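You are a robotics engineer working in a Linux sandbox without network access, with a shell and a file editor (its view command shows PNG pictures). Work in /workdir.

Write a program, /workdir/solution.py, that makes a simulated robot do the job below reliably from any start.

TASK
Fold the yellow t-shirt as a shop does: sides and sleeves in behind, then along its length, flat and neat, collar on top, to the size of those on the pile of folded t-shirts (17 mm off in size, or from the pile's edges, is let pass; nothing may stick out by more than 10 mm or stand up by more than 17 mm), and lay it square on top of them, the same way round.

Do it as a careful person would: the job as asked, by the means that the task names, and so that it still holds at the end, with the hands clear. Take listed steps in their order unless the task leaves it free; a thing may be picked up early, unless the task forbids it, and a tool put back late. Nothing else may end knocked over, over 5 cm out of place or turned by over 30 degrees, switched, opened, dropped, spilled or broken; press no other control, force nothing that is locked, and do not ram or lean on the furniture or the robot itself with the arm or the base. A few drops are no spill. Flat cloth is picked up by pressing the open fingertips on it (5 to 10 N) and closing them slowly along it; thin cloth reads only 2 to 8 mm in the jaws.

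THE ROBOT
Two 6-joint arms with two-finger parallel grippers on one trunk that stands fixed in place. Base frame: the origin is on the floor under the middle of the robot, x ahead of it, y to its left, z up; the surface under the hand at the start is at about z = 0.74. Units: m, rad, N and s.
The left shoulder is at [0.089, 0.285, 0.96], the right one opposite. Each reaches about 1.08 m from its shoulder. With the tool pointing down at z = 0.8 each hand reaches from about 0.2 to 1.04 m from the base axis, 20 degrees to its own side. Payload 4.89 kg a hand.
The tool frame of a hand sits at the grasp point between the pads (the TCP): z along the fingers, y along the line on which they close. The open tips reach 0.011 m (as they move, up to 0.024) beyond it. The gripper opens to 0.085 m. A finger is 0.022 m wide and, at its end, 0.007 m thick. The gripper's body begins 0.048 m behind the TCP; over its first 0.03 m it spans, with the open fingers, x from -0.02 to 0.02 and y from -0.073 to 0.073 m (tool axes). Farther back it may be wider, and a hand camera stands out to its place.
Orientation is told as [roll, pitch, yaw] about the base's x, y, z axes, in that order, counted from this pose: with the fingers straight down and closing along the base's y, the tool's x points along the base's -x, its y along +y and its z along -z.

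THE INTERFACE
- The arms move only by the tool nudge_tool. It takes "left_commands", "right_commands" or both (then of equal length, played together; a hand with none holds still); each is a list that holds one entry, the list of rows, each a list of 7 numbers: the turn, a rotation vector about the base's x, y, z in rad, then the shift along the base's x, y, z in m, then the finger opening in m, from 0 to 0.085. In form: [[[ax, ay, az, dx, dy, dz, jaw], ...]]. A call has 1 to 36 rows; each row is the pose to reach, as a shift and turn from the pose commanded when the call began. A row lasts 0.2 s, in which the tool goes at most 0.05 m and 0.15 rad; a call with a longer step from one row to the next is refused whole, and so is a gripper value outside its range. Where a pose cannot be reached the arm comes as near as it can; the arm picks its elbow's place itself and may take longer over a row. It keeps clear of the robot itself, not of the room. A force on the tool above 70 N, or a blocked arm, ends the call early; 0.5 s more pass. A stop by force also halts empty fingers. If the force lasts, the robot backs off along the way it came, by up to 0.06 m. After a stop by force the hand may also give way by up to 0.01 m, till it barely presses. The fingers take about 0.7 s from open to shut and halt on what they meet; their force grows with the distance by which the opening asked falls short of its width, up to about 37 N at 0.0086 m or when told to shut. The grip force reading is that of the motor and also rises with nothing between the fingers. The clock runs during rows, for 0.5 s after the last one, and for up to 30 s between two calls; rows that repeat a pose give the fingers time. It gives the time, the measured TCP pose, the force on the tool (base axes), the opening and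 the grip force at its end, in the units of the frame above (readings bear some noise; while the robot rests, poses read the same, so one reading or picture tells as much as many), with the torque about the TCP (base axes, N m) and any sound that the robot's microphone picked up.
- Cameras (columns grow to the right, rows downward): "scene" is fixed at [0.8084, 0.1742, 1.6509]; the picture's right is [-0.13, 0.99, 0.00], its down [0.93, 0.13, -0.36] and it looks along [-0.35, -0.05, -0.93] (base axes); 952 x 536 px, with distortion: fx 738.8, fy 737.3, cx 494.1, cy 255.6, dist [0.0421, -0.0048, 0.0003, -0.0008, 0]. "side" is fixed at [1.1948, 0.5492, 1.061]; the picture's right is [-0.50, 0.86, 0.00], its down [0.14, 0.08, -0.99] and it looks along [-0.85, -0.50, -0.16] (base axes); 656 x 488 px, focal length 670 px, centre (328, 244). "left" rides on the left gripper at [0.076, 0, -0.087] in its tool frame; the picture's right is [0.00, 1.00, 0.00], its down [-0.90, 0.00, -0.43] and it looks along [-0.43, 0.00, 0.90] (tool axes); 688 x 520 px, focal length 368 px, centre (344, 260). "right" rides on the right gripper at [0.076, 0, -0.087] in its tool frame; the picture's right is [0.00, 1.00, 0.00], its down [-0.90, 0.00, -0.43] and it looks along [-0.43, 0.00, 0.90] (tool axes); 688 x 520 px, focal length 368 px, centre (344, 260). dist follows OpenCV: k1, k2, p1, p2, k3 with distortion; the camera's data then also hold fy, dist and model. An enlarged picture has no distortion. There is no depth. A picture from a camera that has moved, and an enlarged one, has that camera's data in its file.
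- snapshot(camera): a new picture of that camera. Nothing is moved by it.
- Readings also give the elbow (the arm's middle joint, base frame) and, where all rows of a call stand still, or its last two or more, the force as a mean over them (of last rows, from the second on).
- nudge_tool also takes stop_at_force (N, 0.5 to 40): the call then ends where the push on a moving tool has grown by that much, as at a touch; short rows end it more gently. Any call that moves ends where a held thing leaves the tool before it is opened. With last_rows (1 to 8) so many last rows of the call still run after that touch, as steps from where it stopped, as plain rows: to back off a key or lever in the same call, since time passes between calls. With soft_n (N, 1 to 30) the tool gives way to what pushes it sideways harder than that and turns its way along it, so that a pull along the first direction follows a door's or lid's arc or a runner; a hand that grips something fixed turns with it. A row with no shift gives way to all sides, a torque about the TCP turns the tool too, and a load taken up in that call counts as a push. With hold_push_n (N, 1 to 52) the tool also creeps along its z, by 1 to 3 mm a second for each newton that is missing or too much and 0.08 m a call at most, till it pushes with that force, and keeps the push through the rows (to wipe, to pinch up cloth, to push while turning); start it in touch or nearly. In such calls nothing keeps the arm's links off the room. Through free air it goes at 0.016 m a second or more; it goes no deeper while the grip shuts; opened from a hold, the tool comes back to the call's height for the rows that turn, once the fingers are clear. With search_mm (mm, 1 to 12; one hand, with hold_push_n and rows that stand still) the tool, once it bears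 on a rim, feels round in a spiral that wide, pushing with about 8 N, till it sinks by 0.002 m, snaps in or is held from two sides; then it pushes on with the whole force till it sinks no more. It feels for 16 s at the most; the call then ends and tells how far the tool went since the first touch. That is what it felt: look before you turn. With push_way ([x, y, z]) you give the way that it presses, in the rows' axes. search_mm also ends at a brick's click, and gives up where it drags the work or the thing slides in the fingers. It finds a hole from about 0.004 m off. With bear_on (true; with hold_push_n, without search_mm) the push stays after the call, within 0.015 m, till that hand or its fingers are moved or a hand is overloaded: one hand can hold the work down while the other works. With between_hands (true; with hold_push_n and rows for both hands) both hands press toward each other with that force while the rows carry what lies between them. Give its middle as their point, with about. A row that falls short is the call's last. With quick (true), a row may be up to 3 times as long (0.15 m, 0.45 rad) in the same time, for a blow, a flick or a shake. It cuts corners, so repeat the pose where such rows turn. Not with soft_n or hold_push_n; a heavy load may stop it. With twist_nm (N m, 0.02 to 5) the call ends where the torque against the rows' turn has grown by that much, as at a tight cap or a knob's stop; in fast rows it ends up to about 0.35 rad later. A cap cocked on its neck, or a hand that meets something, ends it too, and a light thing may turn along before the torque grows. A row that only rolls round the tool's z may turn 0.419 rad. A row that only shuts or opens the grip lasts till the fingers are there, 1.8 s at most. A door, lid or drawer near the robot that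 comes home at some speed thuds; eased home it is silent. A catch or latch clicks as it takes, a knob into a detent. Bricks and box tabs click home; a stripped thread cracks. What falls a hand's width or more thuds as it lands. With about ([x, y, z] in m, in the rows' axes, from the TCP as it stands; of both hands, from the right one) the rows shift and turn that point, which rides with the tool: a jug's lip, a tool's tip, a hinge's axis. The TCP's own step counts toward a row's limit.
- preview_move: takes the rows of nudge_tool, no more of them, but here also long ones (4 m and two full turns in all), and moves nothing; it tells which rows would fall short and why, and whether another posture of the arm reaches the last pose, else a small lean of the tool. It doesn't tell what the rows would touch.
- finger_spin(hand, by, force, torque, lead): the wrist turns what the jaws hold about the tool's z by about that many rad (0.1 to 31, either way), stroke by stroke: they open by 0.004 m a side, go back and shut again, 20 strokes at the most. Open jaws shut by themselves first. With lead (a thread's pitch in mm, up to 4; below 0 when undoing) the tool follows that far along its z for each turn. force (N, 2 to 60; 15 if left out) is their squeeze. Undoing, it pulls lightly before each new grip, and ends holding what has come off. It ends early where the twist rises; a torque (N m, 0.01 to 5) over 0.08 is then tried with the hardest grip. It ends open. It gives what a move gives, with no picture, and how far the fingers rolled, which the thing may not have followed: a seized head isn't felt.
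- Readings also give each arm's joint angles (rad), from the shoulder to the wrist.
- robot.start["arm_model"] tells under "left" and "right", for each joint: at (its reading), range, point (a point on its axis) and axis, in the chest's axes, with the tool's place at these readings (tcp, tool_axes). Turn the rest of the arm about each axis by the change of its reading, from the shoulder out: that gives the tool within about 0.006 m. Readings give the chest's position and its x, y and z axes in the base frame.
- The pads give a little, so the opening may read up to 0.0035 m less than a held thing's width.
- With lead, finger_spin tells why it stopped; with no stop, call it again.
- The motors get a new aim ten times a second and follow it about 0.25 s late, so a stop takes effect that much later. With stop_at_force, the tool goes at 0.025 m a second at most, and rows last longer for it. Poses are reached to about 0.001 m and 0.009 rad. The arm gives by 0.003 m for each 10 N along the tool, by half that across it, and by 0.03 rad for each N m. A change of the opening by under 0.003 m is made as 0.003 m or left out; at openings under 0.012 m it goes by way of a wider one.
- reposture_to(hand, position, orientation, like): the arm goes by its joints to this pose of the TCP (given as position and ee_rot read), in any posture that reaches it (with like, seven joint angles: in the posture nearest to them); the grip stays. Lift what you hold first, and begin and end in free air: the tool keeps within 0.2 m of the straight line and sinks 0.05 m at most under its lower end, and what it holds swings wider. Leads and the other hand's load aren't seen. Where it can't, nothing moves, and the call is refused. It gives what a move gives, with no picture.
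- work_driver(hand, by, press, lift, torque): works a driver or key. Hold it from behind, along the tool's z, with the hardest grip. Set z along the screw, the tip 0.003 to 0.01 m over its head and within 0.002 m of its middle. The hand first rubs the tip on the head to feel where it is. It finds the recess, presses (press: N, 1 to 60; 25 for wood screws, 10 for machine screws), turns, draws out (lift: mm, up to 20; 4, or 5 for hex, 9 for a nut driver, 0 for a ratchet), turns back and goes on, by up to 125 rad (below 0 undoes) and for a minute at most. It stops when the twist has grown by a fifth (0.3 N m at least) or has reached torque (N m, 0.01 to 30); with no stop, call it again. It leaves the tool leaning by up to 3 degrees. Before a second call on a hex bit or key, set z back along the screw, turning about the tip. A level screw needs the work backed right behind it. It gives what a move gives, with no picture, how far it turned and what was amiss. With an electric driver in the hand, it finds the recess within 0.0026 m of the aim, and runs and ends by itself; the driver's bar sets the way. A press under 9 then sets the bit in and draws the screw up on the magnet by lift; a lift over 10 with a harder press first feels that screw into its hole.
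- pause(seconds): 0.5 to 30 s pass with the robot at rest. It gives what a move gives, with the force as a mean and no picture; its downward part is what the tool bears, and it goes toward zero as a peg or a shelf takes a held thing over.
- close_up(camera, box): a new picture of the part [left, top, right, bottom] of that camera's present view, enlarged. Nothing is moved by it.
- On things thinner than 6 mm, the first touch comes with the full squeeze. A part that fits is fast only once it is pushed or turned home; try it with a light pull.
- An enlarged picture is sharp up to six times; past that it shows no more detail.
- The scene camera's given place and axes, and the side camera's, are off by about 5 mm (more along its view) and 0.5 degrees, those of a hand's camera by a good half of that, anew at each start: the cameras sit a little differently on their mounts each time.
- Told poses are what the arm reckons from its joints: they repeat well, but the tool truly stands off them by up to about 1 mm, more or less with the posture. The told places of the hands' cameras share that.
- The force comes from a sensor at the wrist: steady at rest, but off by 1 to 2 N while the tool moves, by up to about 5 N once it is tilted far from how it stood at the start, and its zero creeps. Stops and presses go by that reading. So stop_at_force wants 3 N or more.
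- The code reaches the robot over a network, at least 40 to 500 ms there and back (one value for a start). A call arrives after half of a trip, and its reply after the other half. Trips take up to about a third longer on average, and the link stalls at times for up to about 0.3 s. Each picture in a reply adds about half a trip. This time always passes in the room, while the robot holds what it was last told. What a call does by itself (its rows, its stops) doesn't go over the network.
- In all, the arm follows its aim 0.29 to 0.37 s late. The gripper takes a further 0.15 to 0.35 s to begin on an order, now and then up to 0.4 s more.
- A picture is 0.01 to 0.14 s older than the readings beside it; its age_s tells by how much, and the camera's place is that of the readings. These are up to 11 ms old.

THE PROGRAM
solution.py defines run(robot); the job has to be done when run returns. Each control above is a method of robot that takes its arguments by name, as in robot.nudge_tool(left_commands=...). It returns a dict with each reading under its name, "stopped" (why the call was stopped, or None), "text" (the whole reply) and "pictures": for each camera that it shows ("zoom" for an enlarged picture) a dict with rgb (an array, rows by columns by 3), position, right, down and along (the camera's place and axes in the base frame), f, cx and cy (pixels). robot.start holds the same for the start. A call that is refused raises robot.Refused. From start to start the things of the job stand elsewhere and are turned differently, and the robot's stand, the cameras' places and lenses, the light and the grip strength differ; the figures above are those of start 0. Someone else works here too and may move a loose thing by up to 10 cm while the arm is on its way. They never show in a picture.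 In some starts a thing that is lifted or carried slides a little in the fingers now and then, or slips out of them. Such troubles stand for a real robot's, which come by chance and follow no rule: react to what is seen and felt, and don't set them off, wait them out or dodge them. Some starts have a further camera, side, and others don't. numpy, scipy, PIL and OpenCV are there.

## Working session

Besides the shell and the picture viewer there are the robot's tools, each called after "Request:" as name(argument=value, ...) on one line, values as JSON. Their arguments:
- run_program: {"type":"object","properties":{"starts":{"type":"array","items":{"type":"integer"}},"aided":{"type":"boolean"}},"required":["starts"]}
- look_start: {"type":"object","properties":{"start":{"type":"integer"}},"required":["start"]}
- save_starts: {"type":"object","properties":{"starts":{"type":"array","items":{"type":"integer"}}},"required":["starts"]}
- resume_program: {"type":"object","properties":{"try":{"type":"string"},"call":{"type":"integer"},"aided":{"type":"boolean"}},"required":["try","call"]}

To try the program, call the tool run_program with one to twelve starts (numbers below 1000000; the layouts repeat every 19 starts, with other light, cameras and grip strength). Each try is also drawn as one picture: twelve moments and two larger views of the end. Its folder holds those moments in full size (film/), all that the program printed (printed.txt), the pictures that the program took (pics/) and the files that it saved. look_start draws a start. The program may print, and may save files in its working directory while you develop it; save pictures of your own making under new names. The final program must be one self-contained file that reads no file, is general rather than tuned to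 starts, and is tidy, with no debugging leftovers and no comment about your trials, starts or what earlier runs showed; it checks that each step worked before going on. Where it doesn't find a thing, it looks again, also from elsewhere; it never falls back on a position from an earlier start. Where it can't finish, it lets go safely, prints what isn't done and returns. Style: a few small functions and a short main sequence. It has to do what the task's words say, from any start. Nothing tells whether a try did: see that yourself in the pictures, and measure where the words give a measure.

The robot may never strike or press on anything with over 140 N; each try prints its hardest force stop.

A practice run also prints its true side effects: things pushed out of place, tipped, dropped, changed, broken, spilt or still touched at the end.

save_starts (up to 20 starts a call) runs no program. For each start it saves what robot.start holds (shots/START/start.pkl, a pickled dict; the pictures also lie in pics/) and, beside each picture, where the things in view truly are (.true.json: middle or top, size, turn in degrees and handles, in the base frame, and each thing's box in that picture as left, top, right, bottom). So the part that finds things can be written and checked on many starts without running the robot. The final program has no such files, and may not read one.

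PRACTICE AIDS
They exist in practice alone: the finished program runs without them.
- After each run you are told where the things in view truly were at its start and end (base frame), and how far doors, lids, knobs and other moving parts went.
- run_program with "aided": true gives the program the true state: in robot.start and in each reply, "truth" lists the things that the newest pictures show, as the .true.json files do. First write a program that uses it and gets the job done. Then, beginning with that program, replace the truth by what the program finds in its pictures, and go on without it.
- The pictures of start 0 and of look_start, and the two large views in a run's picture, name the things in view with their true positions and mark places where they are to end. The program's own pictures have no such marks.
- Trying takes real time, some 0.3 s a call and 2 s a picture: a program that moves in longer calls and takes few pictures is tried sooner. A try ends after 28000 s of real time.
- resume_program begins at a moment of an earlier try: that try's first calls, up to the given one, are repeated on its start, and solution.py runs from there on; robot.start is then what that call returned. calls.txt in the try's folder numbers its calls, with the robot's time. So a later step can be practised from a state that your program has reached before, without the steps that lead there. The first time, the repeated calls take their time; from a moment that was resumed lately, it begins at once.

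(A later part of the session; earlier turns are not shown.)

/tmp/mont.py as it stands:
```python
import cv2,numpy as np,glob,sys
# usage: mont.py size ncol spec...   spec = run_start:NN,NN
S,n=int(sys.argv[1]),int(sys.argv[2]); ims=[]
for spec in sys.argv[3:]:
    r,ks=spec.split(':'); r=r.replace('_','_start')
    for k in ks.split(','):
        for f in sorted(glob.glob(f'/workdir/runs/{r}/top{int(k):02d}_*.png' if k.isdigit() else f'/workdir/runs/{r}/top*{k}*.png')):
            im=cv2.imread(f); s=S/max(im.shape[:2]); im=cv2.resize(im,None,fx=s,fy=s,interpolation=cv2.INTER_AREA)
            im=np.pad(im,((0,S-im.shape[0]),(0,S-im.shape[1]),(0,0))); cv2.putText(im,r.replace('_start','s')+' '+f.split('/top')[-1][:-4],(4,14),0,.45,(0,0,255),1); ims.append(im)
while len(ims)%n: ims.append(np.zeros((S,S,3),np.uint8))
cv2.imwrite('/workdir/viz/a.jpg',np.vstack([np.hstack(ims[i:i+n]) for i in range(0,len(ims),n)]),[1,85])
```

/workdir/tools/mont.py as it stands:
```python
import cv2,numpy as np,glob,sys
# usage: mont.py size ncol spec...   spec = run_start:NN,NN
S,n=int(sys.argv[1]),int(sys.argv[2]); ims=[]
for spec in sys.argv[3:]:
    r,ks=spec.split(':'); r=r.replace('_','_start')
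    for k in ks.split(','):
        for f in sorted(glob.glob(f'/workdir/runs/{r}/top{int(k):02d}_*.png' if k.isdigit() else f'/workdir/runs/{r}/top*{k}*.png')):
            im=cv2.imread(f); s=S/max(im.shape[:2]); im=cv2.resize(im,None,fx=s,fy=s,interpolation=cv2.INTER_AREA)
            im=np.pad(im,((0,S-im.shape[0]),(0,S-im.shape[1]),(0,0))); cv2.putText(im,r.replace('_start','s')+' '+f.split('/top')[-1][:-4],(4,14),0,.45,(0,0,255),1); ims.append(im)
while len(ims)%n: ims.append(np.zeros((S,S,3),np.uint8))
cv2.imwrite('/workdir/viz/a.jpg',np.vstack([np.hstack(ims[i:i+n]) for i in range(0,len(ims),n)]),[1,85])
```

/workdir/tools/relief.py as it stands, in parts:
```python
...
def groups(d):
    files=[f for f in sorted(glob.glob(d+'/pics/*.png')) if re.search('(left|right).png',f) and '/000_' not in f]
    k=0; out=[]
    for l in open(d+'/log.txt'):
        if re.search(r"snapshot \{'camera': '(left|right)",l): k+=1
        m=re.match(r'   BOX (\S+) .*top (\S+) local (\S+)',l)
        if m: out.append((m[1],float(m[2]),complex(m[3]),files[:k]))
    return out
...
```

```bash
cd /workdir; cat tools/lg.sh; for s in 142 144; do echo == $s; grep -v "^\[\|   K \|PILES\|MARKS\|RELIEF\|TRUE\|PINCH\|WHY\|NO OPT" runs/053_start$s/log.txt | sed "s/grips.*//; s/extent.*top/top/" | cut -c4-135 | tail -n 110; done
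```

```text
#!/bin/bash
# lg.sh RUN_ST [n]
grep -v "^\[\|   K \|WHY\|PILES\|MARKS\|NO OPTION\|PINCH\|^begin" runs/${1/_/_start}/log.txt | sed 's/grips.*//' | cut -c4-${3:-150} | uniq -c | sed 's/^ *1 //' | head -${2:-70}
== 142
in Sat Dec 26 20:13:13 2026
TABLE (0.232-0.248j) -0.5 clear True
PILE (0.93-0.453j) local (0.7+0.199j) yaw -163.2 size 0.231 0.189 h 0.036
SHIRT area 0.036 up False score 95 uneven 13.77 collar 0.58 at (0.375+0.276j) dir 99
SLIDE [0.37+0.28j 0.22+0.22j] 0.0 4 {'right': 'lean 0.00'}
SHIRT area 0.038 up False score 101 uneven 13.77 collar 0.50 at (0.222+0.221j) dir 86
PLAN half 0.24 cost 2.02 end (0.48+0.25j) forward 10 
SHIRT area 0.108 up True score 239 uneven 6.41 collar 0.93 at (0.405+0.226j) dir 144
PLAN half 0.18 cost 13.88 end (0.46+0.27j) forward 10 
SHIRT area 0.142 up False score 299 uneven 0.41 collar 0.89 at (0.339+0.249j) dir 10
SHIFTS now ((0.339+0.249j), 10, 16.0) of 131 [((0.358+0.142j), 0, 4.9), ((0.323+0.121j), 4, 5.2), ((0.321+0.101j), 3, 5.3)]
TOWFOLD to (0.358+0.142j) turn -10
FOLD cost 4.1 {'r': 0.21, 'l': 0.22}
SHIRT area 0.110 up False score 189 uneven 3.03 collar 0.77 at (0.347+0.146j) dir -1
FOLD cost 0.0 {'r': 0.32}
SHIRT area 0.081 up False score 120 uneven 5.93 collar 0.79 at (0.329+0.146j) dir 2
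FOLD cost 0.0 {'r': 0.44}
SHIRT area 0.076 up False score 108 uneven 6.41 collar 0.79 at (0.337+0.14j) dir 2
BOX strip 0.437 x 0.182 out 7 top 0.784 local (0.341+0.142j)
FOLD cost 5.4 {'l': 0.12, 'r': -0.05}
BOX lined 0.232 x 0.181 out 4 top 0.777 local (0.169+0.142j)
BOX bundle 0.233 x 0.182 out 4 top 0.777 local (0.169+0.142j)
PILE (0.93-0.454j) local (0.7+0.199j) yaw -163.4 size 0.230 0.188 h 0.038
BOX lined 0.231 x 0.181 out 4 top 0.777 local (0.169+0.142j)
PILE (0.929-0.454j) local (0.699+0.199j) yaw -163.2 size 0.231 0.188 h 0.038
DEPOT [0.547+0.247j 0.639+0.543j] 0.31
SLIDE [0.18+0.14j 0.63+0.53j] 1.95 4 {'right': 'lean 0.00'}
BOX lined 0.228 x 0.183 out 5 top 0.776 local (0.627+0.539j)
PILE (0.93-0.453j) local (0.699+0.199j) yaw -163.4 size 0.230 0.188 h 0.038
SLIDE [0.68+0.21j 0.53+0.25j] 0.0 16 {'right': 'lean 0.00'}
BOX lined 0.228 x 0.183 out 5 top 0.776 local (0.627+0.539j)
PILE (0.777-0.501j) local (0.548+0.248j) yaw -163.4 size 0.231 0.188 h 0.038
TOW from (302-10j) turn 0.3
BOX lined 0.256 x 0.201 out 7 top 0.818 local (0.547+0.249j)
BOX onpile 0.234 x 0.181 out 7 top 0.817 local (0.543+0.247j)
RESULT off (-2-4.4j) turn -1.7 misfit 11 square True up 7 []
BOX onpile 0.234 x 0.181 out 7 top 0.817 local (0.543+0.247j)
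RESULT off (-2.1-4.2j) turn -1.6 misfit 11 square True up 9 []
BOX onpile 0.233 x 0.181 out 7 top 0.814 local (0.543+0.247j)
RESULT off (-2.3-4.4j) turn -1.6 misfit 11 square True up 7 []
BOX onpile 0.233 x 0.181 out 7 top 0.811 local (0.543+0.247j)
RESULT off (-2.4-4.3j) turn -1.6 misfit 11 square True up 4 []
SHOVEL [0.42+0.29j 0.58+0.24j]
BOX onpile 0.233 x 0.184 out 8 top 0.811 local (0.687+0.2j)
RESULT off (-3.2-13.3j) turn 0.6 misfit 16 square True up 4 []
STACKED ['the t-shirt forced']
PRINT Setback: the t-shirt forced
BOX lined 0.256 x 0.205 out 8 top 0.811 local (0.7+0.201j)
BOX onpile 0.233 x 0.184 out 8 top 0.811 local (0.687+0.2j)
RESULT off (-2.6-4.1j) turn -1.3 misfit 8 square True up 6 []
SLIDE [0.74+0.18j 0.61+0.23j] 0.0 4 {'right': 'lean 0.06'}
BOX lined 0.257 x 0.199 out 7 top 0.815 local (0.564+0.246j)
SLIDE [0.56+0.23j 0.28+0.27j] -0.0 4 {'right': 'lean 0.00'}
BOX lined 0.257 x 0.201 out 6 top 0.812 local (0.283+0.279j)
SHAKEOUT
BOX lined 0.257 x 0.201 out 6 top 0.812 local (0.283+0.279j)
PRINT Setback: a pinch came up empty
BOX lined 0.250 x 0.206 out 5 top 0.812 local (0.274+0.265j)
PRINT Setback: a pinch came up empty
BOX lined 0.251 x 0.207 out 3 top 0.812 local (0.279+0.249j)
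DRAGGED trailing 90
BOX lined 0.456 x 0.181 out 109 top 0.820 local (0.289+0.29j)
PRINT Setback: stopped in row 5 (right hand): the force on the tool passed its limit at 70 N (the readings are from after the stop);
BOX lined 0.427 x 0.181 out 63 top 0.813 local (0.277+0.296j)
DRAGGED trailing -90
BOX lined 0.377 x 0.152 out 45 top 0.826 local (0.267+0.243j)
DRAGGED trailing -90
PRINT Not done: the pile is not to be seen
== 144
PREVIEW can_follow<free_way<can_do left hand would fall short: row 36 (row 36: the arm would meet the other arm; short by 0.037 m an
PREVIEW can_follow<free_way<can_do left hand would fall short: row 24 (row 20: the arm would meet the other arm; short by 0.012 m an
PREVIEW can_follow<free_way<can_do right hand would fall short: row 33 (row 33: the arm would meet the other arm; short by 0.024 m a
PREVIEW can_follow<free_way<can_do right hand would fall short: row 36 (row 35: the arm would meet the other arm; short by 0.016 m a
PREVIEW can_follow<free_way<can_do right hand would fall short: row 36 (row 35: the arm would meet the other arm; short by 0.015 m a
PREVIEW can_follow<free_way<can_do right hand would fall short: row 36 (row 35: the arm would meet the other arm; short by 0.005 m a
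PREVIEW can_follow<free_way<can_do left hand would fall short: row 36 (row 36: the arm would meet the other arm; short by 0.011 m an
PREVIEW can_follow<free_way<can_do left hand would fall short: row 21 (row 21: the arm would meet the other arm; short by 0.003 m an
FOLD cost 6.1 {'r': 0.0, 'l': 0.59}
SHIRT area 0.072 up False score 119 uneven 6.83 collar 0.73 at (0.26+0.251j) dir 25
BOX strip 0.428 x 0.174 out 9 top 0.782 local (0.264+0.253j)
SHIFTS now ((0.266+0.251j), 20, 3.6) of 66 [((0.262+0.208j), 20, 2.1), ((0.282+0.148j), 20, 1.7), ((0.282+0.178j), 20, 2.1)]
SLIDE [0.26+0.25j 0.26+0.2j ] 0.0 4 {'right': 'lean 0.00'}
BOX lined 0.409 x 0.169 out 11 top 0.782 local (0.257+0.22j)
FOLD cost 2.1 {'l': 0.6, 'r': 0.6}
BOX lined 0.229 x 0.177 out 5 top 0.787 local (0.078+0.186j)
BOX bundle 0.229 x 0.177 out 4 top 0.787 local (0.078+0.187j)
PILE (0.924+0.245j) local (0.645+0.178j) yaw -149.0 size 0.232 0.191 h 0.034
BOX lined 0.228 x 0.176 out 5 top 0.787 local (0.077+0.186j)
PILE (0.924+0.245j) local (0.645+0.178j) yaw -148.9 size 0.231 0.191 h 0.034
DEPOT [0.49 +0.14j  0.415+0.441j] 0.31
SLIDE [0.09+0.19j 0.42+0.43j] 1.4 4 {'right': 'lean 0.14'}
BOX lined 0.227 x 0.180 out 4 top 0.784 local (0.411+0.435j)
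PILE (0.925+0.245j) local (0.645+0.178j) yaw -149.2 size 0.232 0.190 h 0.034
SLIDE [0.63+0.17j 0.47+0.13j] 0.0 16 {'left': 'lean 0.00'}
BOX lined 0.227 x 0.180 out 4 top 0.784 local (0.411+0.435j)
PILE (0.79+0.162j) local (0.491+0.142j) yaw -149.1 size 0.231 0.189 h 0.034
TOW from (304-6j) turn 2.9
BOX lined 0.257 x 0.196 out 12 top 0.824 local (0.492+0.155j)
BOX onpile 0.235 x 0.177 out 13 top 0.823 local (0.492+0.146j)
RESULT off (3.8+1j) turn 1.6 misfit 11 square True up 15 ['has a part that sticks out']
BOX onpile 0.235 x 0.179 out 12 top 0.818 local (0.492+0.147j)
RESULT off (4.3+1.3j) turn 1.3 misfit 9 square True up 8 ['has a part that sticks out']
TUCK 12.0
SHOVEL [0.6+0.24j 0.6+0.24j]
BOX onpile 0.236 x 0.178 out 10 top 0.818 local (0.489+0.145j)
RESULT off (3.9-1.8j) turn 0.1 misfit 7 square True up 9 []
BOX onpile 0.236 x 0.178 out 11 top 0.815 local (0.489+0.145j)
RESULT off (3.8-1.7j) turn 0.1 misfit 8 square True up 8 ['has a part that sticks out']
TUCK 11.0
SHOVEL [0.6 +0.24j 0.59+0.23j]
BOX onpile 0.237 x 0.177 out 10 top 0.815 local (0.487+0.144j)
RESULT off (2.9-3.6j) turn -1.1 misfit 12 square True up 8 []
BOX onpile 0.237 x 0.179 out 10 top 0.815 local (0.487+0.145j)
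RESULT off (3.4-3.4j) turn -1.2 misfit 11 square True up 8 ['has a part that sticks out']
TUCK 10.0
SHOVEL [0.6 +0.24j 0.59+0.24j]
BOX onpile 0.237 x 0.179 out 10 top 0.815 local (0.486+0.144j)
RESULT off (3-4.4j) turn -2.0 misfit 14 square True up 8 []
BOX onpile 0.237 x 0.179 out 10 top 0.815 local (0.486+0.144j)
RESULT off (3-4.5j) turn -1.8 misfit 14 square True up 9 []
TUCK 10.0
SHOVEL [0.59+0.24j 0.59+0.24j]
BOX onpile 0.237 x 0.179 out 9 top 0.815 local (0.485+0.143j)
RESULT off (2.7-5.6j) turn -2.5 misfit 16 square True up 8 []
SHOVEL [0.36+0.11j 0.52+0.15j]
BOX onpile 0.238 x 0.180 out 8 top 0.815 local (0.645+0.176j)
RESULT off (-1.8-1.2j) turn 2.5 misfit 11 square True up 8 []
STACKED ['the t-shirt forced']
PRINT Setback: the t-shirt forced
BOX lined 0.264 x 0.198 out 8 top 0.815 local (0.649+0.19j)
BOX onpile 0.239 x 0.180 out 8 top 0.815 local (0.645+0.176j)
RESULT off (3-5.6j) turn -2.5 misfit 16 square True up 8 []
SLIDE [0.7 +0.19j 0.56+0.16j] 0.0 4 {'left': 'lean 0.11'}
BOX lined 0.262 x 0.189 out 8 top 0.817 local (0.532+0.158j)
SLIDE [0.54+0.14j 0.29+0.27j] -0.0 4 {'left': 'lean 0.00'}
BOX lined 0.227 x 0.217 out 37 top 0.834 local (0.434+0.218j)
SLIDE [0.42+0.21j 0.27+0.28j] 0.0 4 {'left': 'lean 0.00'}
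BOX lined 0.243 x 0.120 out 94 top 0.821 local (0.358+0.223j)
SLIDE [0.35+0.24j 0.27+0.29j] 0.0 4 {'right': 'lean 0.00'}
BOX lined 0.219 x 0.260 out 58 top 0.792 local (0.326+0.295j)
SHAKEOUT
BOX lined 0.220 x 0.260 out 60 top 0.792 local (0.328+0.295j)
DRAGGED trailing 90
BOX lined 0.404 x 0.108 out 53 top 0.811 local (0.225+0.275j)
DRAGGED trailing 90
BOX lined 0.446 x 0.169 out 106 top 0.803 local (0.269+0.238j)
PILE (0.814+0.201j) local (0.535+0.132j) yaw -155.5 size 0.231 0.188 h 0.036
SHIRT area 0.063 up False score 136 uneven 13.77 collar 0.48 at (0.278+0.259j) dir -145
PRINT Setback: no hold on the t-shirt is within reach
SHIRT area 0.063 up False score 135 uneven 13.77 collar 0.48 at (0.278+0.259j) dir -145
PRINT Setback: no hold on the t-shirt is within reach
SHIRT area 0.063 up False score 135 uneven 13.77 collar 0.49 at (0.278+0.259j) dir -145
PRINT Setback: no hold on the t-shirt is within reach
SHIRT area 0.063 up False score 133 uneven 13.77 collar 0.49 at (0.278+0.259j) dir -145
PRINT Setback: no hold on the t-shirt is within reach
SHIRT area 0.063 up False score 134 uneven 13.77 collar 0.49 at (0.278+0.258j) dir -146
PRINT Setback: the t-shirt does not come to lie flat
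BOX lined 0.448 x 0.170 out 106 top 0.803 local (0.269+0.238j)
SHAKEOUT
BOX lined 0.448 x 0.169 out 105 top 0.803 local (0.269+0.238j)
DRAGGED trailing 90
BOX lined 0.465 x 0.146 out 119 top 0.794 local (0.261+0.25j)
DRAGGED trailing 90
BOX lined 0.430 x 0.135 out 106 top 0.797 local (0.258+0.29j)
DRAGGED trailing 90
BOX lined 0.233 x 0.138 out 175 top 0.790 local (0.345+0.243j)
DRAGGED trailing 90
BOX lined 0.406 x 0.110 out 24 top 0.792 local (0.227+0.29j)
DRAGGED trailing 90
BOX lined 0.435 x 0.145 out 97 top 0.798 local (0.255+0.288j)
DRAGGED trailing 90
PILE (0.814+0.2j) local (0.535+0.132j) yaw -155.9 size 0.232 0.189 h 0.034
SHIRT area 0.050 up False score 128 uneven 11.97 collar 0.62 at (0.311+0.284j) dir -100
SLIDE [0.31+0.28j 0.22+0.22j] 0.52 4 {'right': 'lean 0.00'}
SHIRT area 0.046 up False score 105 uneven 13.33 collar 0.56 at (0.216+0.234j) dir 34
PLAN half 0.24 cost 0.79 end (0.38+0.29j) forward -0 
SHIRT area 0.092 up False score 257 uneven 8.85 collar 0.94 at (0.33+0.29j) dir 139
PLAN half 0.18 cost 17.52 end (0.32+0.27j) forward 15 
E CAP
```

```bash
cd /workdir; for s in 141 135; do echo == $s; grep -v "^\[\|   K \|PILES\|MARKS\|RELIEF\|TRUE\|PINCH\|WHY\|NO OPT\|PREVIEW" runs/053_start$s/log.txt | sed "s/grips.*//; s/extent.*top/top/" | cut -c4-115 | tail -n 50; done; echo == 144;  grep -v "^\[\|   K \|PILES\|MARKS\|RELIEF\|TRUE\|PINCH\|WHY\|NO OPT\|PREVIEW" runs/053_start144/log.txt | sed "s/grips.*//; s/extent.*top/top/" | cut -c4-115 | head -n 28; grep -c PREVIEW runs/053*/log.txt
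```

```text
== 141
in Sat Dec 26 20:13:14 2026
TABLE (0.274-0.25j) 0.0 clear True
PILE (0.971-0.523j) local (0.697+0.273j) yaw 167.0 size 0.231 0.191 h 0.030
SHIRT area 0.035 up False score 98 uneven 13.77 collar 0.56 at (0.378+0.259j) dir 45
PLAN half 0.24 cost 2.65 end (0.42+0.25j) forward 5 
SHIRT area 0.096 up True score 195 uneven 8.21 collar 0.74 at (0.344+0.24j) dir 141
PLAN half 0.18 cost 14.34 end (0.42+0.27j) forward 10 
SHIRT area 0.135 up False score 240 uneven 1.50 collar 0.64 at (0.287+0.255j) dir 8
SHOVEL [0.4 +0.32j 0.49+0.36j]
SHIRT area 0.137 up False score 273 uneven 0.44 collar 0.77 at (0.293+0.252j) dir 9
SHIFTS now ((0.293+0.252j), 9, 16.0) of 200 [((0.345+0.114j), -5, 2.7), ((0.316+0.105j), 2, 3.7), ((0.319+0.086j
TOWFOLD to (0.345+0.114j) turn -14
FOLD cost 2.8 {'r': 0.14, 'l': 0.23}
SHIRT area 0.106 up False score 215 uneven 3.39 collar 0.70 at (0.308+0.124j) dir -0
FOLD cost 0.0 {'r': 0.26}
SHIRT area 0.078 up False score 119 uneven 6.17 collar 0.66 at (0.301+0.124j) dir 4
FOLD cost 0.0 {'r': 0.47}
SHIRT area 0.071 up False score 116 uneven 6.87 collar 0.63 at (0.312+0.114j) dir 4
BOX strip 0.420 x 0.183 out 10 top 0.787 local (0.31+0.116j)
FOLD cost 4.6 {'l': 0.15, 'r': -0.05}
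BOX lined 0.230 x 0.185 out 10 top 0.784 local (0.122+0.128j)
BOX bundle 0.230 x 0.185 out 10 top 0.784 local (0.122+0.127j)
PRINT Setback: the fold forced
BOX lined 0.229 x 0.185 out 9 top 0.784 local (0.123+0.128j)
SLIDE [0.14+0.13j 0.29+0.28j] -0.0 4 {'right': 'lean 0.00'}
BOX lined 0.229 x 0.184 out 10 top 0.783 local (0.28+0.278j)
SHAKEOUT
BOX lined 0.229 x 0.184 out 10 top 0.783 local (0.28+0.278j)
DRAGGED trailing 90
BOX lined 0.425 x 0.127 out 42 top 0.793 local (0.287+0.301j)
DRAGGED trailing -90
BOX lined 0.426 x 0.175 out 44 top 0.783 local (0.262+0.26j)
PILE (0.97-0.523j) local (0.696+0.273j) yaw 167.2 size 0.230 0.190 h 0.032
SHIRT area 0.075 up False score 125 uneven 13.77 collar 0.59 at (0.266+0.286j) dir -6
PLAN half 0.24 cost 0.58 end (0.42+0.27j) forward 5 
SHIRT area 0.091 up False score 244 uneven 8.97 collar 0.90 at (0.382+0.26j) dir 146
PLAN half 0.18 cost 12.26 end (0.4+0.27j) forward 10 
SHORT  arm can: row 15 (row 15: the arm would meet the other arm; short by 0.004 m and 0.0 rad) right_position: 
SHIRT area 0.133 up False score 268 uneven 0.79 collar 0.63 at (0.266+0.251j) dir 11
SPREAD AGAIN
== 135
in Sat Dec 26 20:13:14 2026
TABLE (0.28-0.008j) 44.5 clear True
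PILE (0.834+0.324j) local (0.628+0.152j) yaw -119.3 size 0.229 0.188 h 0.036
SHIRT area 0.036 up False score 101 uneven 13.77 collar 0.52 at (0.395+0.202j) dir 76
PLAN half 0.24 cost 0.20 end (0.4+0.29j) forward 9 
SHIRT area 0.101 up True score 200 uneven 7.35 collar 0.58 at (0.329+0.276j) dir 145
PLAN half 0.18 cost 9.64 end (0.28+0.39j) forward 65 
SHIRT area 0.135 up False score 233 uneven 1.69 collar 0.58 at (0.226+0.271j) dir 64
SHOVEL [0.24+0.4j  0.25+0.49j]
SHIRT area 0.139 up False score 301 uneven 0.29 collar 0.86 at (0.235+0.277j) dir 64
FOLD cost 3.2 {'l': 0.06, 'r': 0.6}
SHIRT area 0.111 up False score 213 uneven 2.92 collar 0.85 at (0.234+0.277j) dir 63
FOLD cost 0.5 {'r': 0.24, 'l': 0.59}
SHIRT area 0.076 up False score 101 uneven 6.39 collar 0.60 at (0.243+0.268j) dir 67
BOX strip 0.430 x 0.186 out 10 top 0.783 local (0.242+0.266j)
FOLD cost 0.8 {'l': 0.6, 'r': 0.6}
BOX lined 0.233 x 0.186 out 6 top 0.780 local (0.164+0.121j)
BOX bundle 0.233 x 0.185 out 5 top 0.780 local (0.165+0.12j)
PRINT Setback: the fold forced
BOX lined 0.233 x 0.185 out 6 top 0.780 local (0.164+0.121j)
SLIDE [0.17+0.13j 0.29+0.29j] -0.0 4 {'right': 'lean 0.00'}
BOX lined 0.230 x 0.185 out 5 top 0.780 local (0.282+0.278j)
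SHAKEOUT
BOX lined 0.230 x 0.184 out 5 top 0.780 local (0.282+0.278j)
DRAGGED trailing -90
BOX lined 0.274 x 0.134 out 126 top 0.797 local (0.297+0.3j)
DRAGGED trailing 90
BOX lined 0.250 x 0.117 out 185 top 0.773 local (0.389+0.149j)
PILE (0.834+0.324j) local (0.628+0.152j) yaw -119.5 size 0.230 0.188 h 0.034
SHIRT area 0.086 up True score 141 uneven 13.77 collar 0.57 at (0.294+0.251j) dir 43
PLAN half 0.24 cost 0.17 end (0.38+0.29j) forward 9 
SHIRT area 0.096 up False score 216 uneven 8.53 collar 0.79 at (0.361+0.3j) dir -141
PLAN half 0.18 cost 6.11 end (0.36+0.29j) forward 15 
SHIRT area 0.143 up True score 271 uneven 1.05 collar 0.37 at (0.253+0.267j) dir 11
PLAN half 0.18 cost 6.44 end (0.1+0.29j) forward 180 
SHIRT area 0.146 up False score 327 uneven 1.08 collar 0.93 at (0.22+0.309j) dir 178
PLAN half 0.165 cost 5.68 end (0.36+0.29j) forward 20 
SHIRT area 0.140 up True score 251 uneven 0.78 collar 0.71 at (0.254+0.27j) dir 15
PLAN half 0.165 cost 6.05 end (0.1+0.27j) forward -176 
SHIRT area 0.144 up False score 279 uneven 0.76 collar 0.93 at (0.231+0.27j) dir -173
SPREAD AGAIN
== 144
in Sat Dec 26 20:13:14 2026
TABLE (0.342-0.085j) 45.0 clear True
PILE (0.925+0.246j) local (0.645+0.178j) yaw -149.1 size 0.232 0.190 h 0.034
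SHIRT area 0.034 up False score 94 uneven 13.77 collar 0.54 at (0.32+0.247j) dir 65
PLAN half 0.24 cost 0.20 end (0.4+0.27j) forward 20 
SHIRT area 0.116 up False score 125 uneven 2.45 collar 0.49 at (0.258+0.208j) dir -11
PLAN half 0.24 cost 0.41 end (0.4+0.27j) forward 15 
SHIRT area 0.075 up False score 135 uneven 13.77 collar 0.58 at (0.334+0.228j) dir -168
PLAN half 0.24 cost 0.25 end (0.4+0.27j) forward 20 
SHIRT area 0.090 up False score 184 uneven 7.08 collar 0.45 at (0.364+0.26j) dir 163
PLAN half 0.165 cost 7.52 end (0.38+0.31j) forward 25 
SHIRT area 0.129 up False score 212 uneven 1.54 collar 0.46 at (0.256+0.257j) dir 19
SHOVEL [0.35+0.34j 0.43+0.39j]
SHIRT area 0.134 up False score 260 uneven 0.61 collar 0.80 at (0.269+0.256j) dir 19
FOLD cost 0.3 {'l': 0.27, 'r': 0.55}
SHIRT area 0.104 up False score 183 uneven 3.58 collar 0.74 at (0.268+0.255j) dir 19
FOLD cost 6.1 {'r': 0.0, 'l': 0.59}
SHIRT area 0.072 up False score 119 uneven 6.83 collar 0.73 at (0.26+0.251j) dir 25
BOX strip 0.428 x 0.174 out 9 top 0.782 local (0.264+0.253j)
SHIFTS now ((0.266+0.251j), 20, 3.6) of 66 [((0.262+0.208j), 20, 2.1), ((0.282+0.148j), 20, 1.7), ((0.282+0.178j
SLIDE [0.26+0.25j 0.26+0.2j ] 0.0 4 {'right': 'lean 0.00'}
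BOX lined 0.409 x 0.169 out 11 top 0.782 local (0.257+0.22j)
FOLD cost 2.1 {'l': 0.6, 'r': 0.6}
BOX lined 0.229 x 0.177 out 5 top 0.787 local (0.078+0.186j)
BOX bundle 0.229 x 0.177 out 4 top 0.787 local (0.078+0.187j)
PILE (0.924+0.245j) local (0.645+0.178j) yaw -149.0 size 0.232 0.191 h 0.034
BOX lined 0.228 x 0.176 out 5 top 0.787 local (0.077+0.186j)
PILE (0.924+0.245j) local (0.645+0.178j) yaw -148.9 size 0.231 0.191 h 0.034
runs/053_start135/log.txt:0
runs/053_start141/log.txt:0
runs/053_start142/log.txt:0
runs/053_start144/log.txt:13
```

```bash
cd /workdir; cat > /tmp/q2.py <<'E'
import glob,re
for d in sorted(glob.glob('/workdir/runs/0[345][0-9]_start*')):
    try: L=open(d+'/log.txt').read().split('\n')
    except: continue
    res=tr=None; pend=None
    for l in L:
        if 'RESULT off' in l: res=re.search(r'off (\S+) turn (\S+)',l).groups()
        if 'TRUE middle' in l:
            tr=re.search(r'blue \[(.*?)\] blue (.*)',l).groups()
            if pend: print(d[-12:],pend,'->',res,tr); pend=None
        if 'SLIDE' in l and res and tr: pend=(res,tr)
        if 'STACKED' in l: res=tr=None
E
python3 /tmp/q2.py | sed "s/'//g; s/  */ /g" | cut -c1-210 | tail -24
```

```text
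Traceback (most recent call last):
  File "/tmp/q2.py", line 7, in <module>
    if 'RESULT off' in l: res=re.search(r'off (\S+) turn (\S+)',l).groups()
                              ^^^^^^^^^^^^^^^^^^^^^^^^^^^^^^^^^^^^^^^^^^^
AttributeError: 'NoneType' object has no attribute 'groups'
```

```bash
cd /workdir; sed -i "s/res=re.search(r'off (\\\\S+) turn (\\\\S+)',l).groups()/res=l[l.find('off')+4:][:26]/" /tmp/q2.py; python3 /tmp/q2.py | sed "s/'//g; s/  */ /g" | cut -c1-210 | tail -24; grep -n "slide<\|press<slide_clear\|press<slide<slide_clear" runs/053_start142/log.txt | tail -12 | cut -c1-150;  grep -n "slide<\|press<slide_clear\|press<slide<slide_clear" runs/053_start144/log.txt | tail -22 | head -8 | cut -c1-150; ls runs/053_start144 | grep top | tr '\n' ' ' | sed 's/.png//g; s/top//g'
```

```text
/045_start60 ((-5.6+6j) turn 1.4 misfit , (-13.+7.j 85.+6.j, [0.747, 0.152] -145.0)) -> (-3.6+4.9j) turn 1.0 misfi (-12.+5.j 88.+3.j, [0.747, 0.152] -145.0)
/049_start82 ((1.7-4.6j) turn -7.4 misfi, ( -7. -1.j 104.-12.j, [0.953, -0.182] -172.0)) -> (1.7-2.6j) turn -5.0 misfi ( -7.+2.j 100.-1.j, [0.953, -0.182] -172.0)
/049_start85 ((-9.6+3.7j) turn 0.3 misfi, (-19. +5.j 83.+24.j, [0.781, -0.498] -163.0)) -> (-1.8+0.7j) turn 0.9 misfi (-18. +3.j 82.+23.j, [0.781, -0.503] -163.0)
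052_start119 ((-8.1-0.3j) turn -1.9 misf, (-19.+4.j 88.-6.j, [0.92, -0.391] 153.0)) -> (-3-0.3j) turn -2.2 misfit (-17.+4.j 90.-5.j, [0.92, -0.391] 153.0)
052_start132 ((-5.4-12.7j) turn -5.2 mis, (-17. -9.j 107.-35.j, [0.912, -0.53] -180.0)) -> (-3.9-8j) turn -4.6 misfit (-15. -6.j 108.-29.j, [0.914, -0.531] -180.0)
052_start132 ((-3.9-8j) turn -4.6 misfit, (-15. -6.j 108.-29.j, [0.914, -0.531] -180.0)) -> (-1.5-3.8j) turn -3.7 misf (-14. -6.j 109.-28.j, [0.918, -0.532] -179.0)
225:[152 t=283.3 w=1269] slide<bring_onto<stack | r [0.8614, -0.7835, 0.7624] F[-0.4, -0.7, 2.9] j0.0804 
226:[153 t=285.2 w=1281] lift_off<slide<bring_onto | r [0.8615, -0.7824, 0.8405] F[0.2, -0.8, -0.9] j0.0801 
252:[168 t=307.1 w=1311] press<slide<draw_pile | r [0.9105, -0.4591, 0.7949] F[0.6, -1.2, -0.1] j0.0776 stopped in row 7 (right hand): the force on th
253:[169 t=309.1 w=1315] slide<draw_pile<bring_onto | r [0.9104, -0.4592, 0.7875] F[-3.7, -1.9, 13.7] j0.082 
254:[170 t=311.2 w=1320] slide<draw_pile<bring_onto | r [0.7609, -0.5045, 0.7869] F[7.9, 1.5, 14.9] j0.0823 
255:[171 t=312.4 w=1322] lift_off<slide<draw_pile | r [0.7569, -0.5049, 0.8259] F[0.1, -1.3, -0.7] j0.0801 stopped in row 4 (right hand): the held thi
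412:[251 t=443.8 w=1742] press<slide<slide_clear | r [0.9733, -0.4356, 0.806] F[0.7, -0.1, 2.9] j0.0801 stopped in row 7 (right hand): the force on th
413:[252 t=445.7 w=1763] slide<slide_clear<do_job | r [0.8351, -0.4831, 0.8053] F[2.6, -0.2, 3.2] j0.0795 
414:[253 t=447.5 w=1775] lift_off<slide<slide_clear | r [0.8351, -0.483, 0.8834] F[0.0, -0.1, -1.0] j0.0792 
429:[262 t=460.5 w=1804] press<slide<slide_clear | r [0.7907, -0.4847, 0.805] F[-0.4, 0.0, 2.0] j0.0795 stopped in row 2 (right hand): the force on th
430:[263 t=463.6 w=1832] slide<slide_clear<do_job | r [0.5055, -0.5158, 0.8038] F[2.3, 0.0, 5.1] j0.0801 
431:[264 t=465.4 w=1843] lift_off<slide<slide_clear | r [0.5042, -0.5157, 0.8824] F[0.9, 0.1, 0.2] j0.0792 
263:[167 t=314.8 w=1509] press<slide<bring_onto | r [0.5398, -0.1516, 0.7621] F[-0.1, 0.5, 2.0] j0.0809 stopped in row 7 (right hand): the force on th
264:[168 t=318.9 w=1567] slide<bring_onto<stack | r [0.9364, -0.0918, 0.7617] F[-1.8, 0.1, 3.7] j0.0813 
265:[169 t=320.4 w=1580] lift_off<slide<bring_onto | r [0.9364, -0.0916, 0.8403] F[0.0, 0.0, -0.5] j0.0802 
291:[184 t=340.6 w=1610] press<slide<draw_pile | l [0.9071, 0.2351, 0.7937] F[-0.1, 0.6, 0.4] j0.0789 stopped in row 7 (left hand): the force on the t
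292:[185 t=342.5 w=1613] slide<draw_pile<bring_onto | l [0.9073, 0.2344, 0.7875] F[-3.3, -0.6, 14.1] j0.0813 
293:[186 t=344.6 w=1618] slide<draw_pile<bring_onto | l [0.7737, 0.1541, 0.7859] F[6.2, 3.9, 15.1] j0.0836 
294:[187 t=345.7 w=1619] lift_off<slide<draw_pile | l [0.7694, 0.1529, 0.8252] F[-0.3, 0.2, -0.3] j0.0802 stopped in row 4 (left hand): the held thing
539:[307 t=548.4 w=2018] press<slide<slide_clear | l [0.97, 0.2803, 0.8063] F[-0.5, 0.5, 3.0] j0.0789 stopped in row 7 (left hand): the force on the t
01_shirt 02_shirt 03_shirt 04_shirt 05_shirt 06_shirt 07_shirt 08_shirt 09_strip 10_lined 11_lined 12_relief 13_bundle 14_lined 15_lined 16_lined 17_vlanded 18_lined 19_relief 20_onpile 21_relief 22_onpile 23_relief 24_onpile 25_relief 26_onpile 27_relief 28_onpile 29_relief 30_onpile 31_relief 32_onpile 33_relief 34_onpile 35_relief 36_onpile 37_vend 38_relief 39_onpile 40_lined 41_relief 42_onpile 43_lined 44_lined 45_lined 46_lined 47_lined 48_lined 49_lined 50_shirt 51_shirt 52_shirt 53_shirt 54_shirt 55_lined 56_lined 57_lined 58_lined 59_lined 60_lined 61_lined 62_shirt 63_shirt 64_shirt 
```

```bash
cd /workdir; python3 tools/mont.py 390 4 053_144:9,13,20,36,17,37,42,44 ; grep "TRUE\|TUCK\|SHOVEL\|SLIDE" runs/053_start144/log.txt | tail -22 | sed 's/  */ /g' | cut -c1-120; cat tools/times.py | head -20
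```

```text
 SHOVEL [0.6+0.24j 0.6+0.24j]
 TRUE middle,neck on blue [ -3.+4.j 116.+2.j] blue [0.787, 0.162] -150.0
 TRUE middle,neck on blue [ -3.+4.j 117.+2.j] blue [0.787, 0.162] -150.0
 TUCK 11.0
 SHOVEL [0.6 +0.24j 0.59+0.23j]
 TRUE middle,neck on blue [ -3.+4.j 116.+2.j] blue [0.785, 0.162] -151.0
 TRUE middle,neck on blue [ -3.+4.j 116.+2.j] blue [0.785, 0.162] -151.0
 TUCK 10.0
 SHOVEL [0.6 +0.24j 0.59+0.24j]
 TRUE middle,neck on blue [ -3.+4.j 117.+2.j] blue [0.784, 0.162] -152.0
 TRUE middle,neck on blue [ -3.+4.j 117.+2.j] blue [0.784, 0.162] -152.0
 TUCK 10.0
 SHOVEL [0.59+0.24j 0.59+0.24j]
 TRUE middle,neck on blue [ -3.+4.j 117.+1.j] blue [0.783, 0.162] -152.0
 SHOVEL [0.36+0.11j 0.52+0.15j]
 TRUE middle,neck on blue [ -2.+8.j 118.+6.j] blue [0.913, 0.249] -147.0
 TRUE middle,neck on blue [ -2.+8.j 118.+6.j] blue [0.913, 0.249] -147.0
 SLIDE [0.7 +0.19j 0.56+0.16j] 0.0 4 {'left': 'lean 0.11'}
 SLIDE [0.54+0.14j 0.29+0.27j] -0.0 4 {'left': 'lean 0.00'}
 SLIDE [0.42+0.21j 0.27+0.28j] 0.0 4 {'left': 'lean 0.00'}
 SLIDE [0.35+0.24j 0.27+0.29j] 0.0 4 {'right': 'lean 0.00'}
 SLIDE [0.31+0.28j 0.22+0.22j] 0.52 4 {'right': 'lean 0.00'}
import sys,re,collections
for r in sys.argv[1:]:
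    T=collections.Counter(); N=collections.Counter(); w0=0
    for l in open(f'/workdir/runs/{r.replace("_","_start")}/log.txt'):
        m=re.match(r'\[\d+ (?:t=\S+ )?w=(\d+)\] (preview \S+ )?(\S+)',l)
        if m:
            w=int(m[1]); k='preview' if m[2] else '<'.join(m[3].split('<')[:2]); T[k]+=w-w0; N[k]+=1; w0=w
    print(r,w0,[(k,v,N[k]) for k,v in T.most_common(12)])
```

View /workdir/viz/a.jpg

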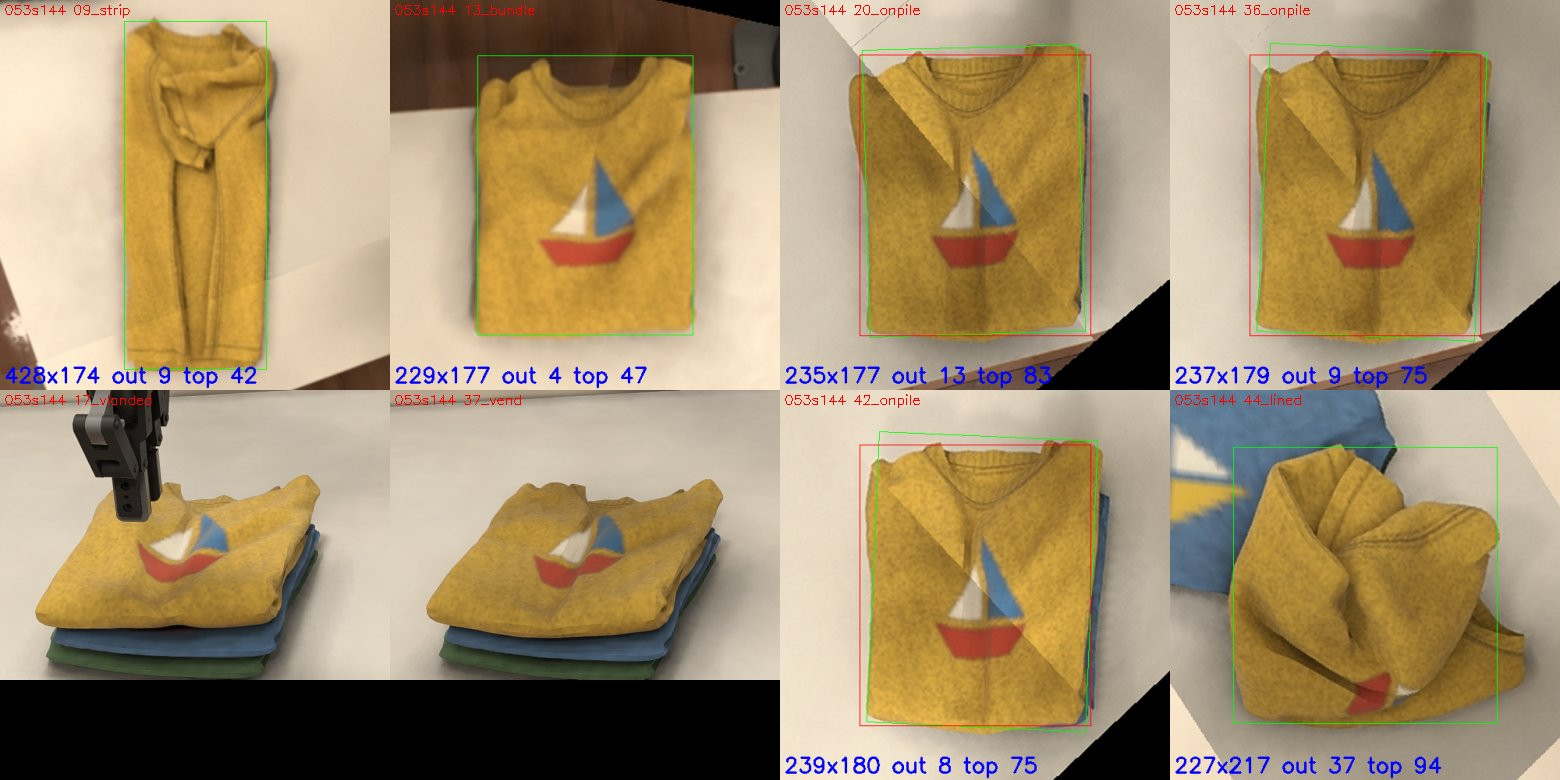

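```bash
cd /workdir; cat > /tmp/q3.py <<'E'
import glob,re
for d in sorted(glob.glob('/workdir/runs/0[45][0-9]_start*')):
    try: L=open(d+'/log.txt').read().split('\n')
    except: continue
    tow=None; last=None
    for l in L:
        if 'BOX' in l: box=re.search(r'BOX (\S+) (\S+) x (\S+) out (\S+)',l).groups()[1:]
        if 'TOW from' in l: tow=l.split('from')[1]; b0=box
        if 'RESULT off' in l and tow: print(d[-12:],tow,b0,'->',l[l.find('off')+4:].split('misfit')[0],box); tow=None
E
python3 /tmp/q3.py | sed "s/'//g; s/  */ /g" | cut -c1-150 | tail -24
```

```text
Traceback (most recent call last):
  File "/tmp/q3.py", line 7, in <module>
    if 'BOX' in l: box=re.search(r'BOX (\S+) (\S+) x (\S+) out (\S+)',l).groups()[1:]
                       ^^^^^^^^^^^^^^^^^^^^^^^^^^^^^^^^^^^^^^^^^^^^^^^^^^^^^^^^
AttributeError: 'NoneType' object has no attribute 'groups'
```

```bash
cd /workdir; sed -i "s/    if 'BOX' in l: box=.*/    if 'BOX' in l: box=' '.join(l.split()[2:7])/" /tmp/q3.py; python3 /tmp/q3.py | sed "s/'//g; s/  */ /g" | cut -c1-150 | tail -24
```

```text
/045_start57 (289-9j) turn -1.4 0.225 x 0.189 extent [-0.114 -> (-4.4+2j) turn 1.8 0.226 x 0.184 extent [-0.116
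/045_start60 (314-6j) turn -0.9 0.216 x 0.186 extent [-0.109 -> (-5.6+6j) turn 1.4 0.221 x 0.181 extent [-0.114
/045_start61 (252+5j) turn -0.4 0.223 x 0.178 extent [-0.112 -> (-3.1-5j) turn 0.1 0.226 x 0.178 extent [-0.117
/045_start62 (313+3j) turn -0.6 0.226 x 0.174 extent [-0.115 -> (1.6-1.9j) turn 2.1 0.244 x 0.172 extent [-0.124
/049_start82 (270-3j) turn 0.2 0.218 x 0.201 out 8 -> (1.7-4.6j) turn -7.4 0.221 x 0.197 out 7
/049_start83 (311-0j) turn 0.4 0.219 x 0.192 out 4 -> (-4.1+4.9j) turn -0.1 0.220 x 0.190 out 5
/049_start85 (309-8j) turn -8.0 0.220 x 0.191 out 4 -> (-9.6+3.7j) turn 0.3 0.217 x 0.193 out 9
/049_start94 (265-3j) turn -1.6 0.209 x 0.195 out 7 -> (-0.1+3.6j) turn 2.2 0.217 x 0.190 out 4
051_start108 (311-10j) turn -0.7 0.220 x 0.198 out 5 -> (-5.1-2.3j) turn -2.5 0.217 x 0.193 out 11
051_start109 (310-7j) turn -2.1 0.223 x 0.188 out 5 -> (-3.9-1.8j) turn 0.6 0.223 x 0.178 out 4
051_start110 (288-7j) turn 4.0 0.221 x 0.186 out 3 -> (-1.7+6.6j) turn 0.8 0.228 x 0.185 out 6
051_start111 (309-4j) turn -1.0 0.231 x 0.188 out 8 -> (-2.6-4.8j) turn -1.7 0.234 x 0.187 out 14
051_start112 (286-16j) turn -2.6 0.230 x 0.188 out 5 -> (-2.7+2.3j) turn 1.0 0.234 x 0.181 out 5
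/051_start95 (285-12j) turn -3.7 0.233 x 0.190 out 6 -> (-2.5+1.3j) turn -0.3 0.235 x 0.189 out 8
/051_start97 (308-7j) turn -2.8 0.209 x 0.187 out 7 -> (-2.3+5.4j) turn -0.2 0.213 x 0.180 out 8
052_start111 (307-9j) turn -2.1 0.243 x 0.195 out 5 -> (-0.3+5j) turn 1.5 0.240 x 0.190 out 8
052_start119 (314-2j) turn -0.4 0.220 x 0.183 out 6 -> (-8.1-0.3j) turn -1.9 0.221 x 0.182 out 6
052_start132 (271+0j) turn 0.8 0.233 x 0.181 out 6 -> (-5.4-12.7j) turn -5.2 0.240 x 0.180 out 4
053_start142 (302-10j) turn 0.3 0.228 x 0.183 out 5 -> (-2-4.4j) turn -1.7 0.234 x 0.181 out 7
053_start144 (304-6j) turn 2.9 0.227 x 0.180 out 4 -> (3.8+1j) turn 1.6 0.235 x 0.177 out 13
```

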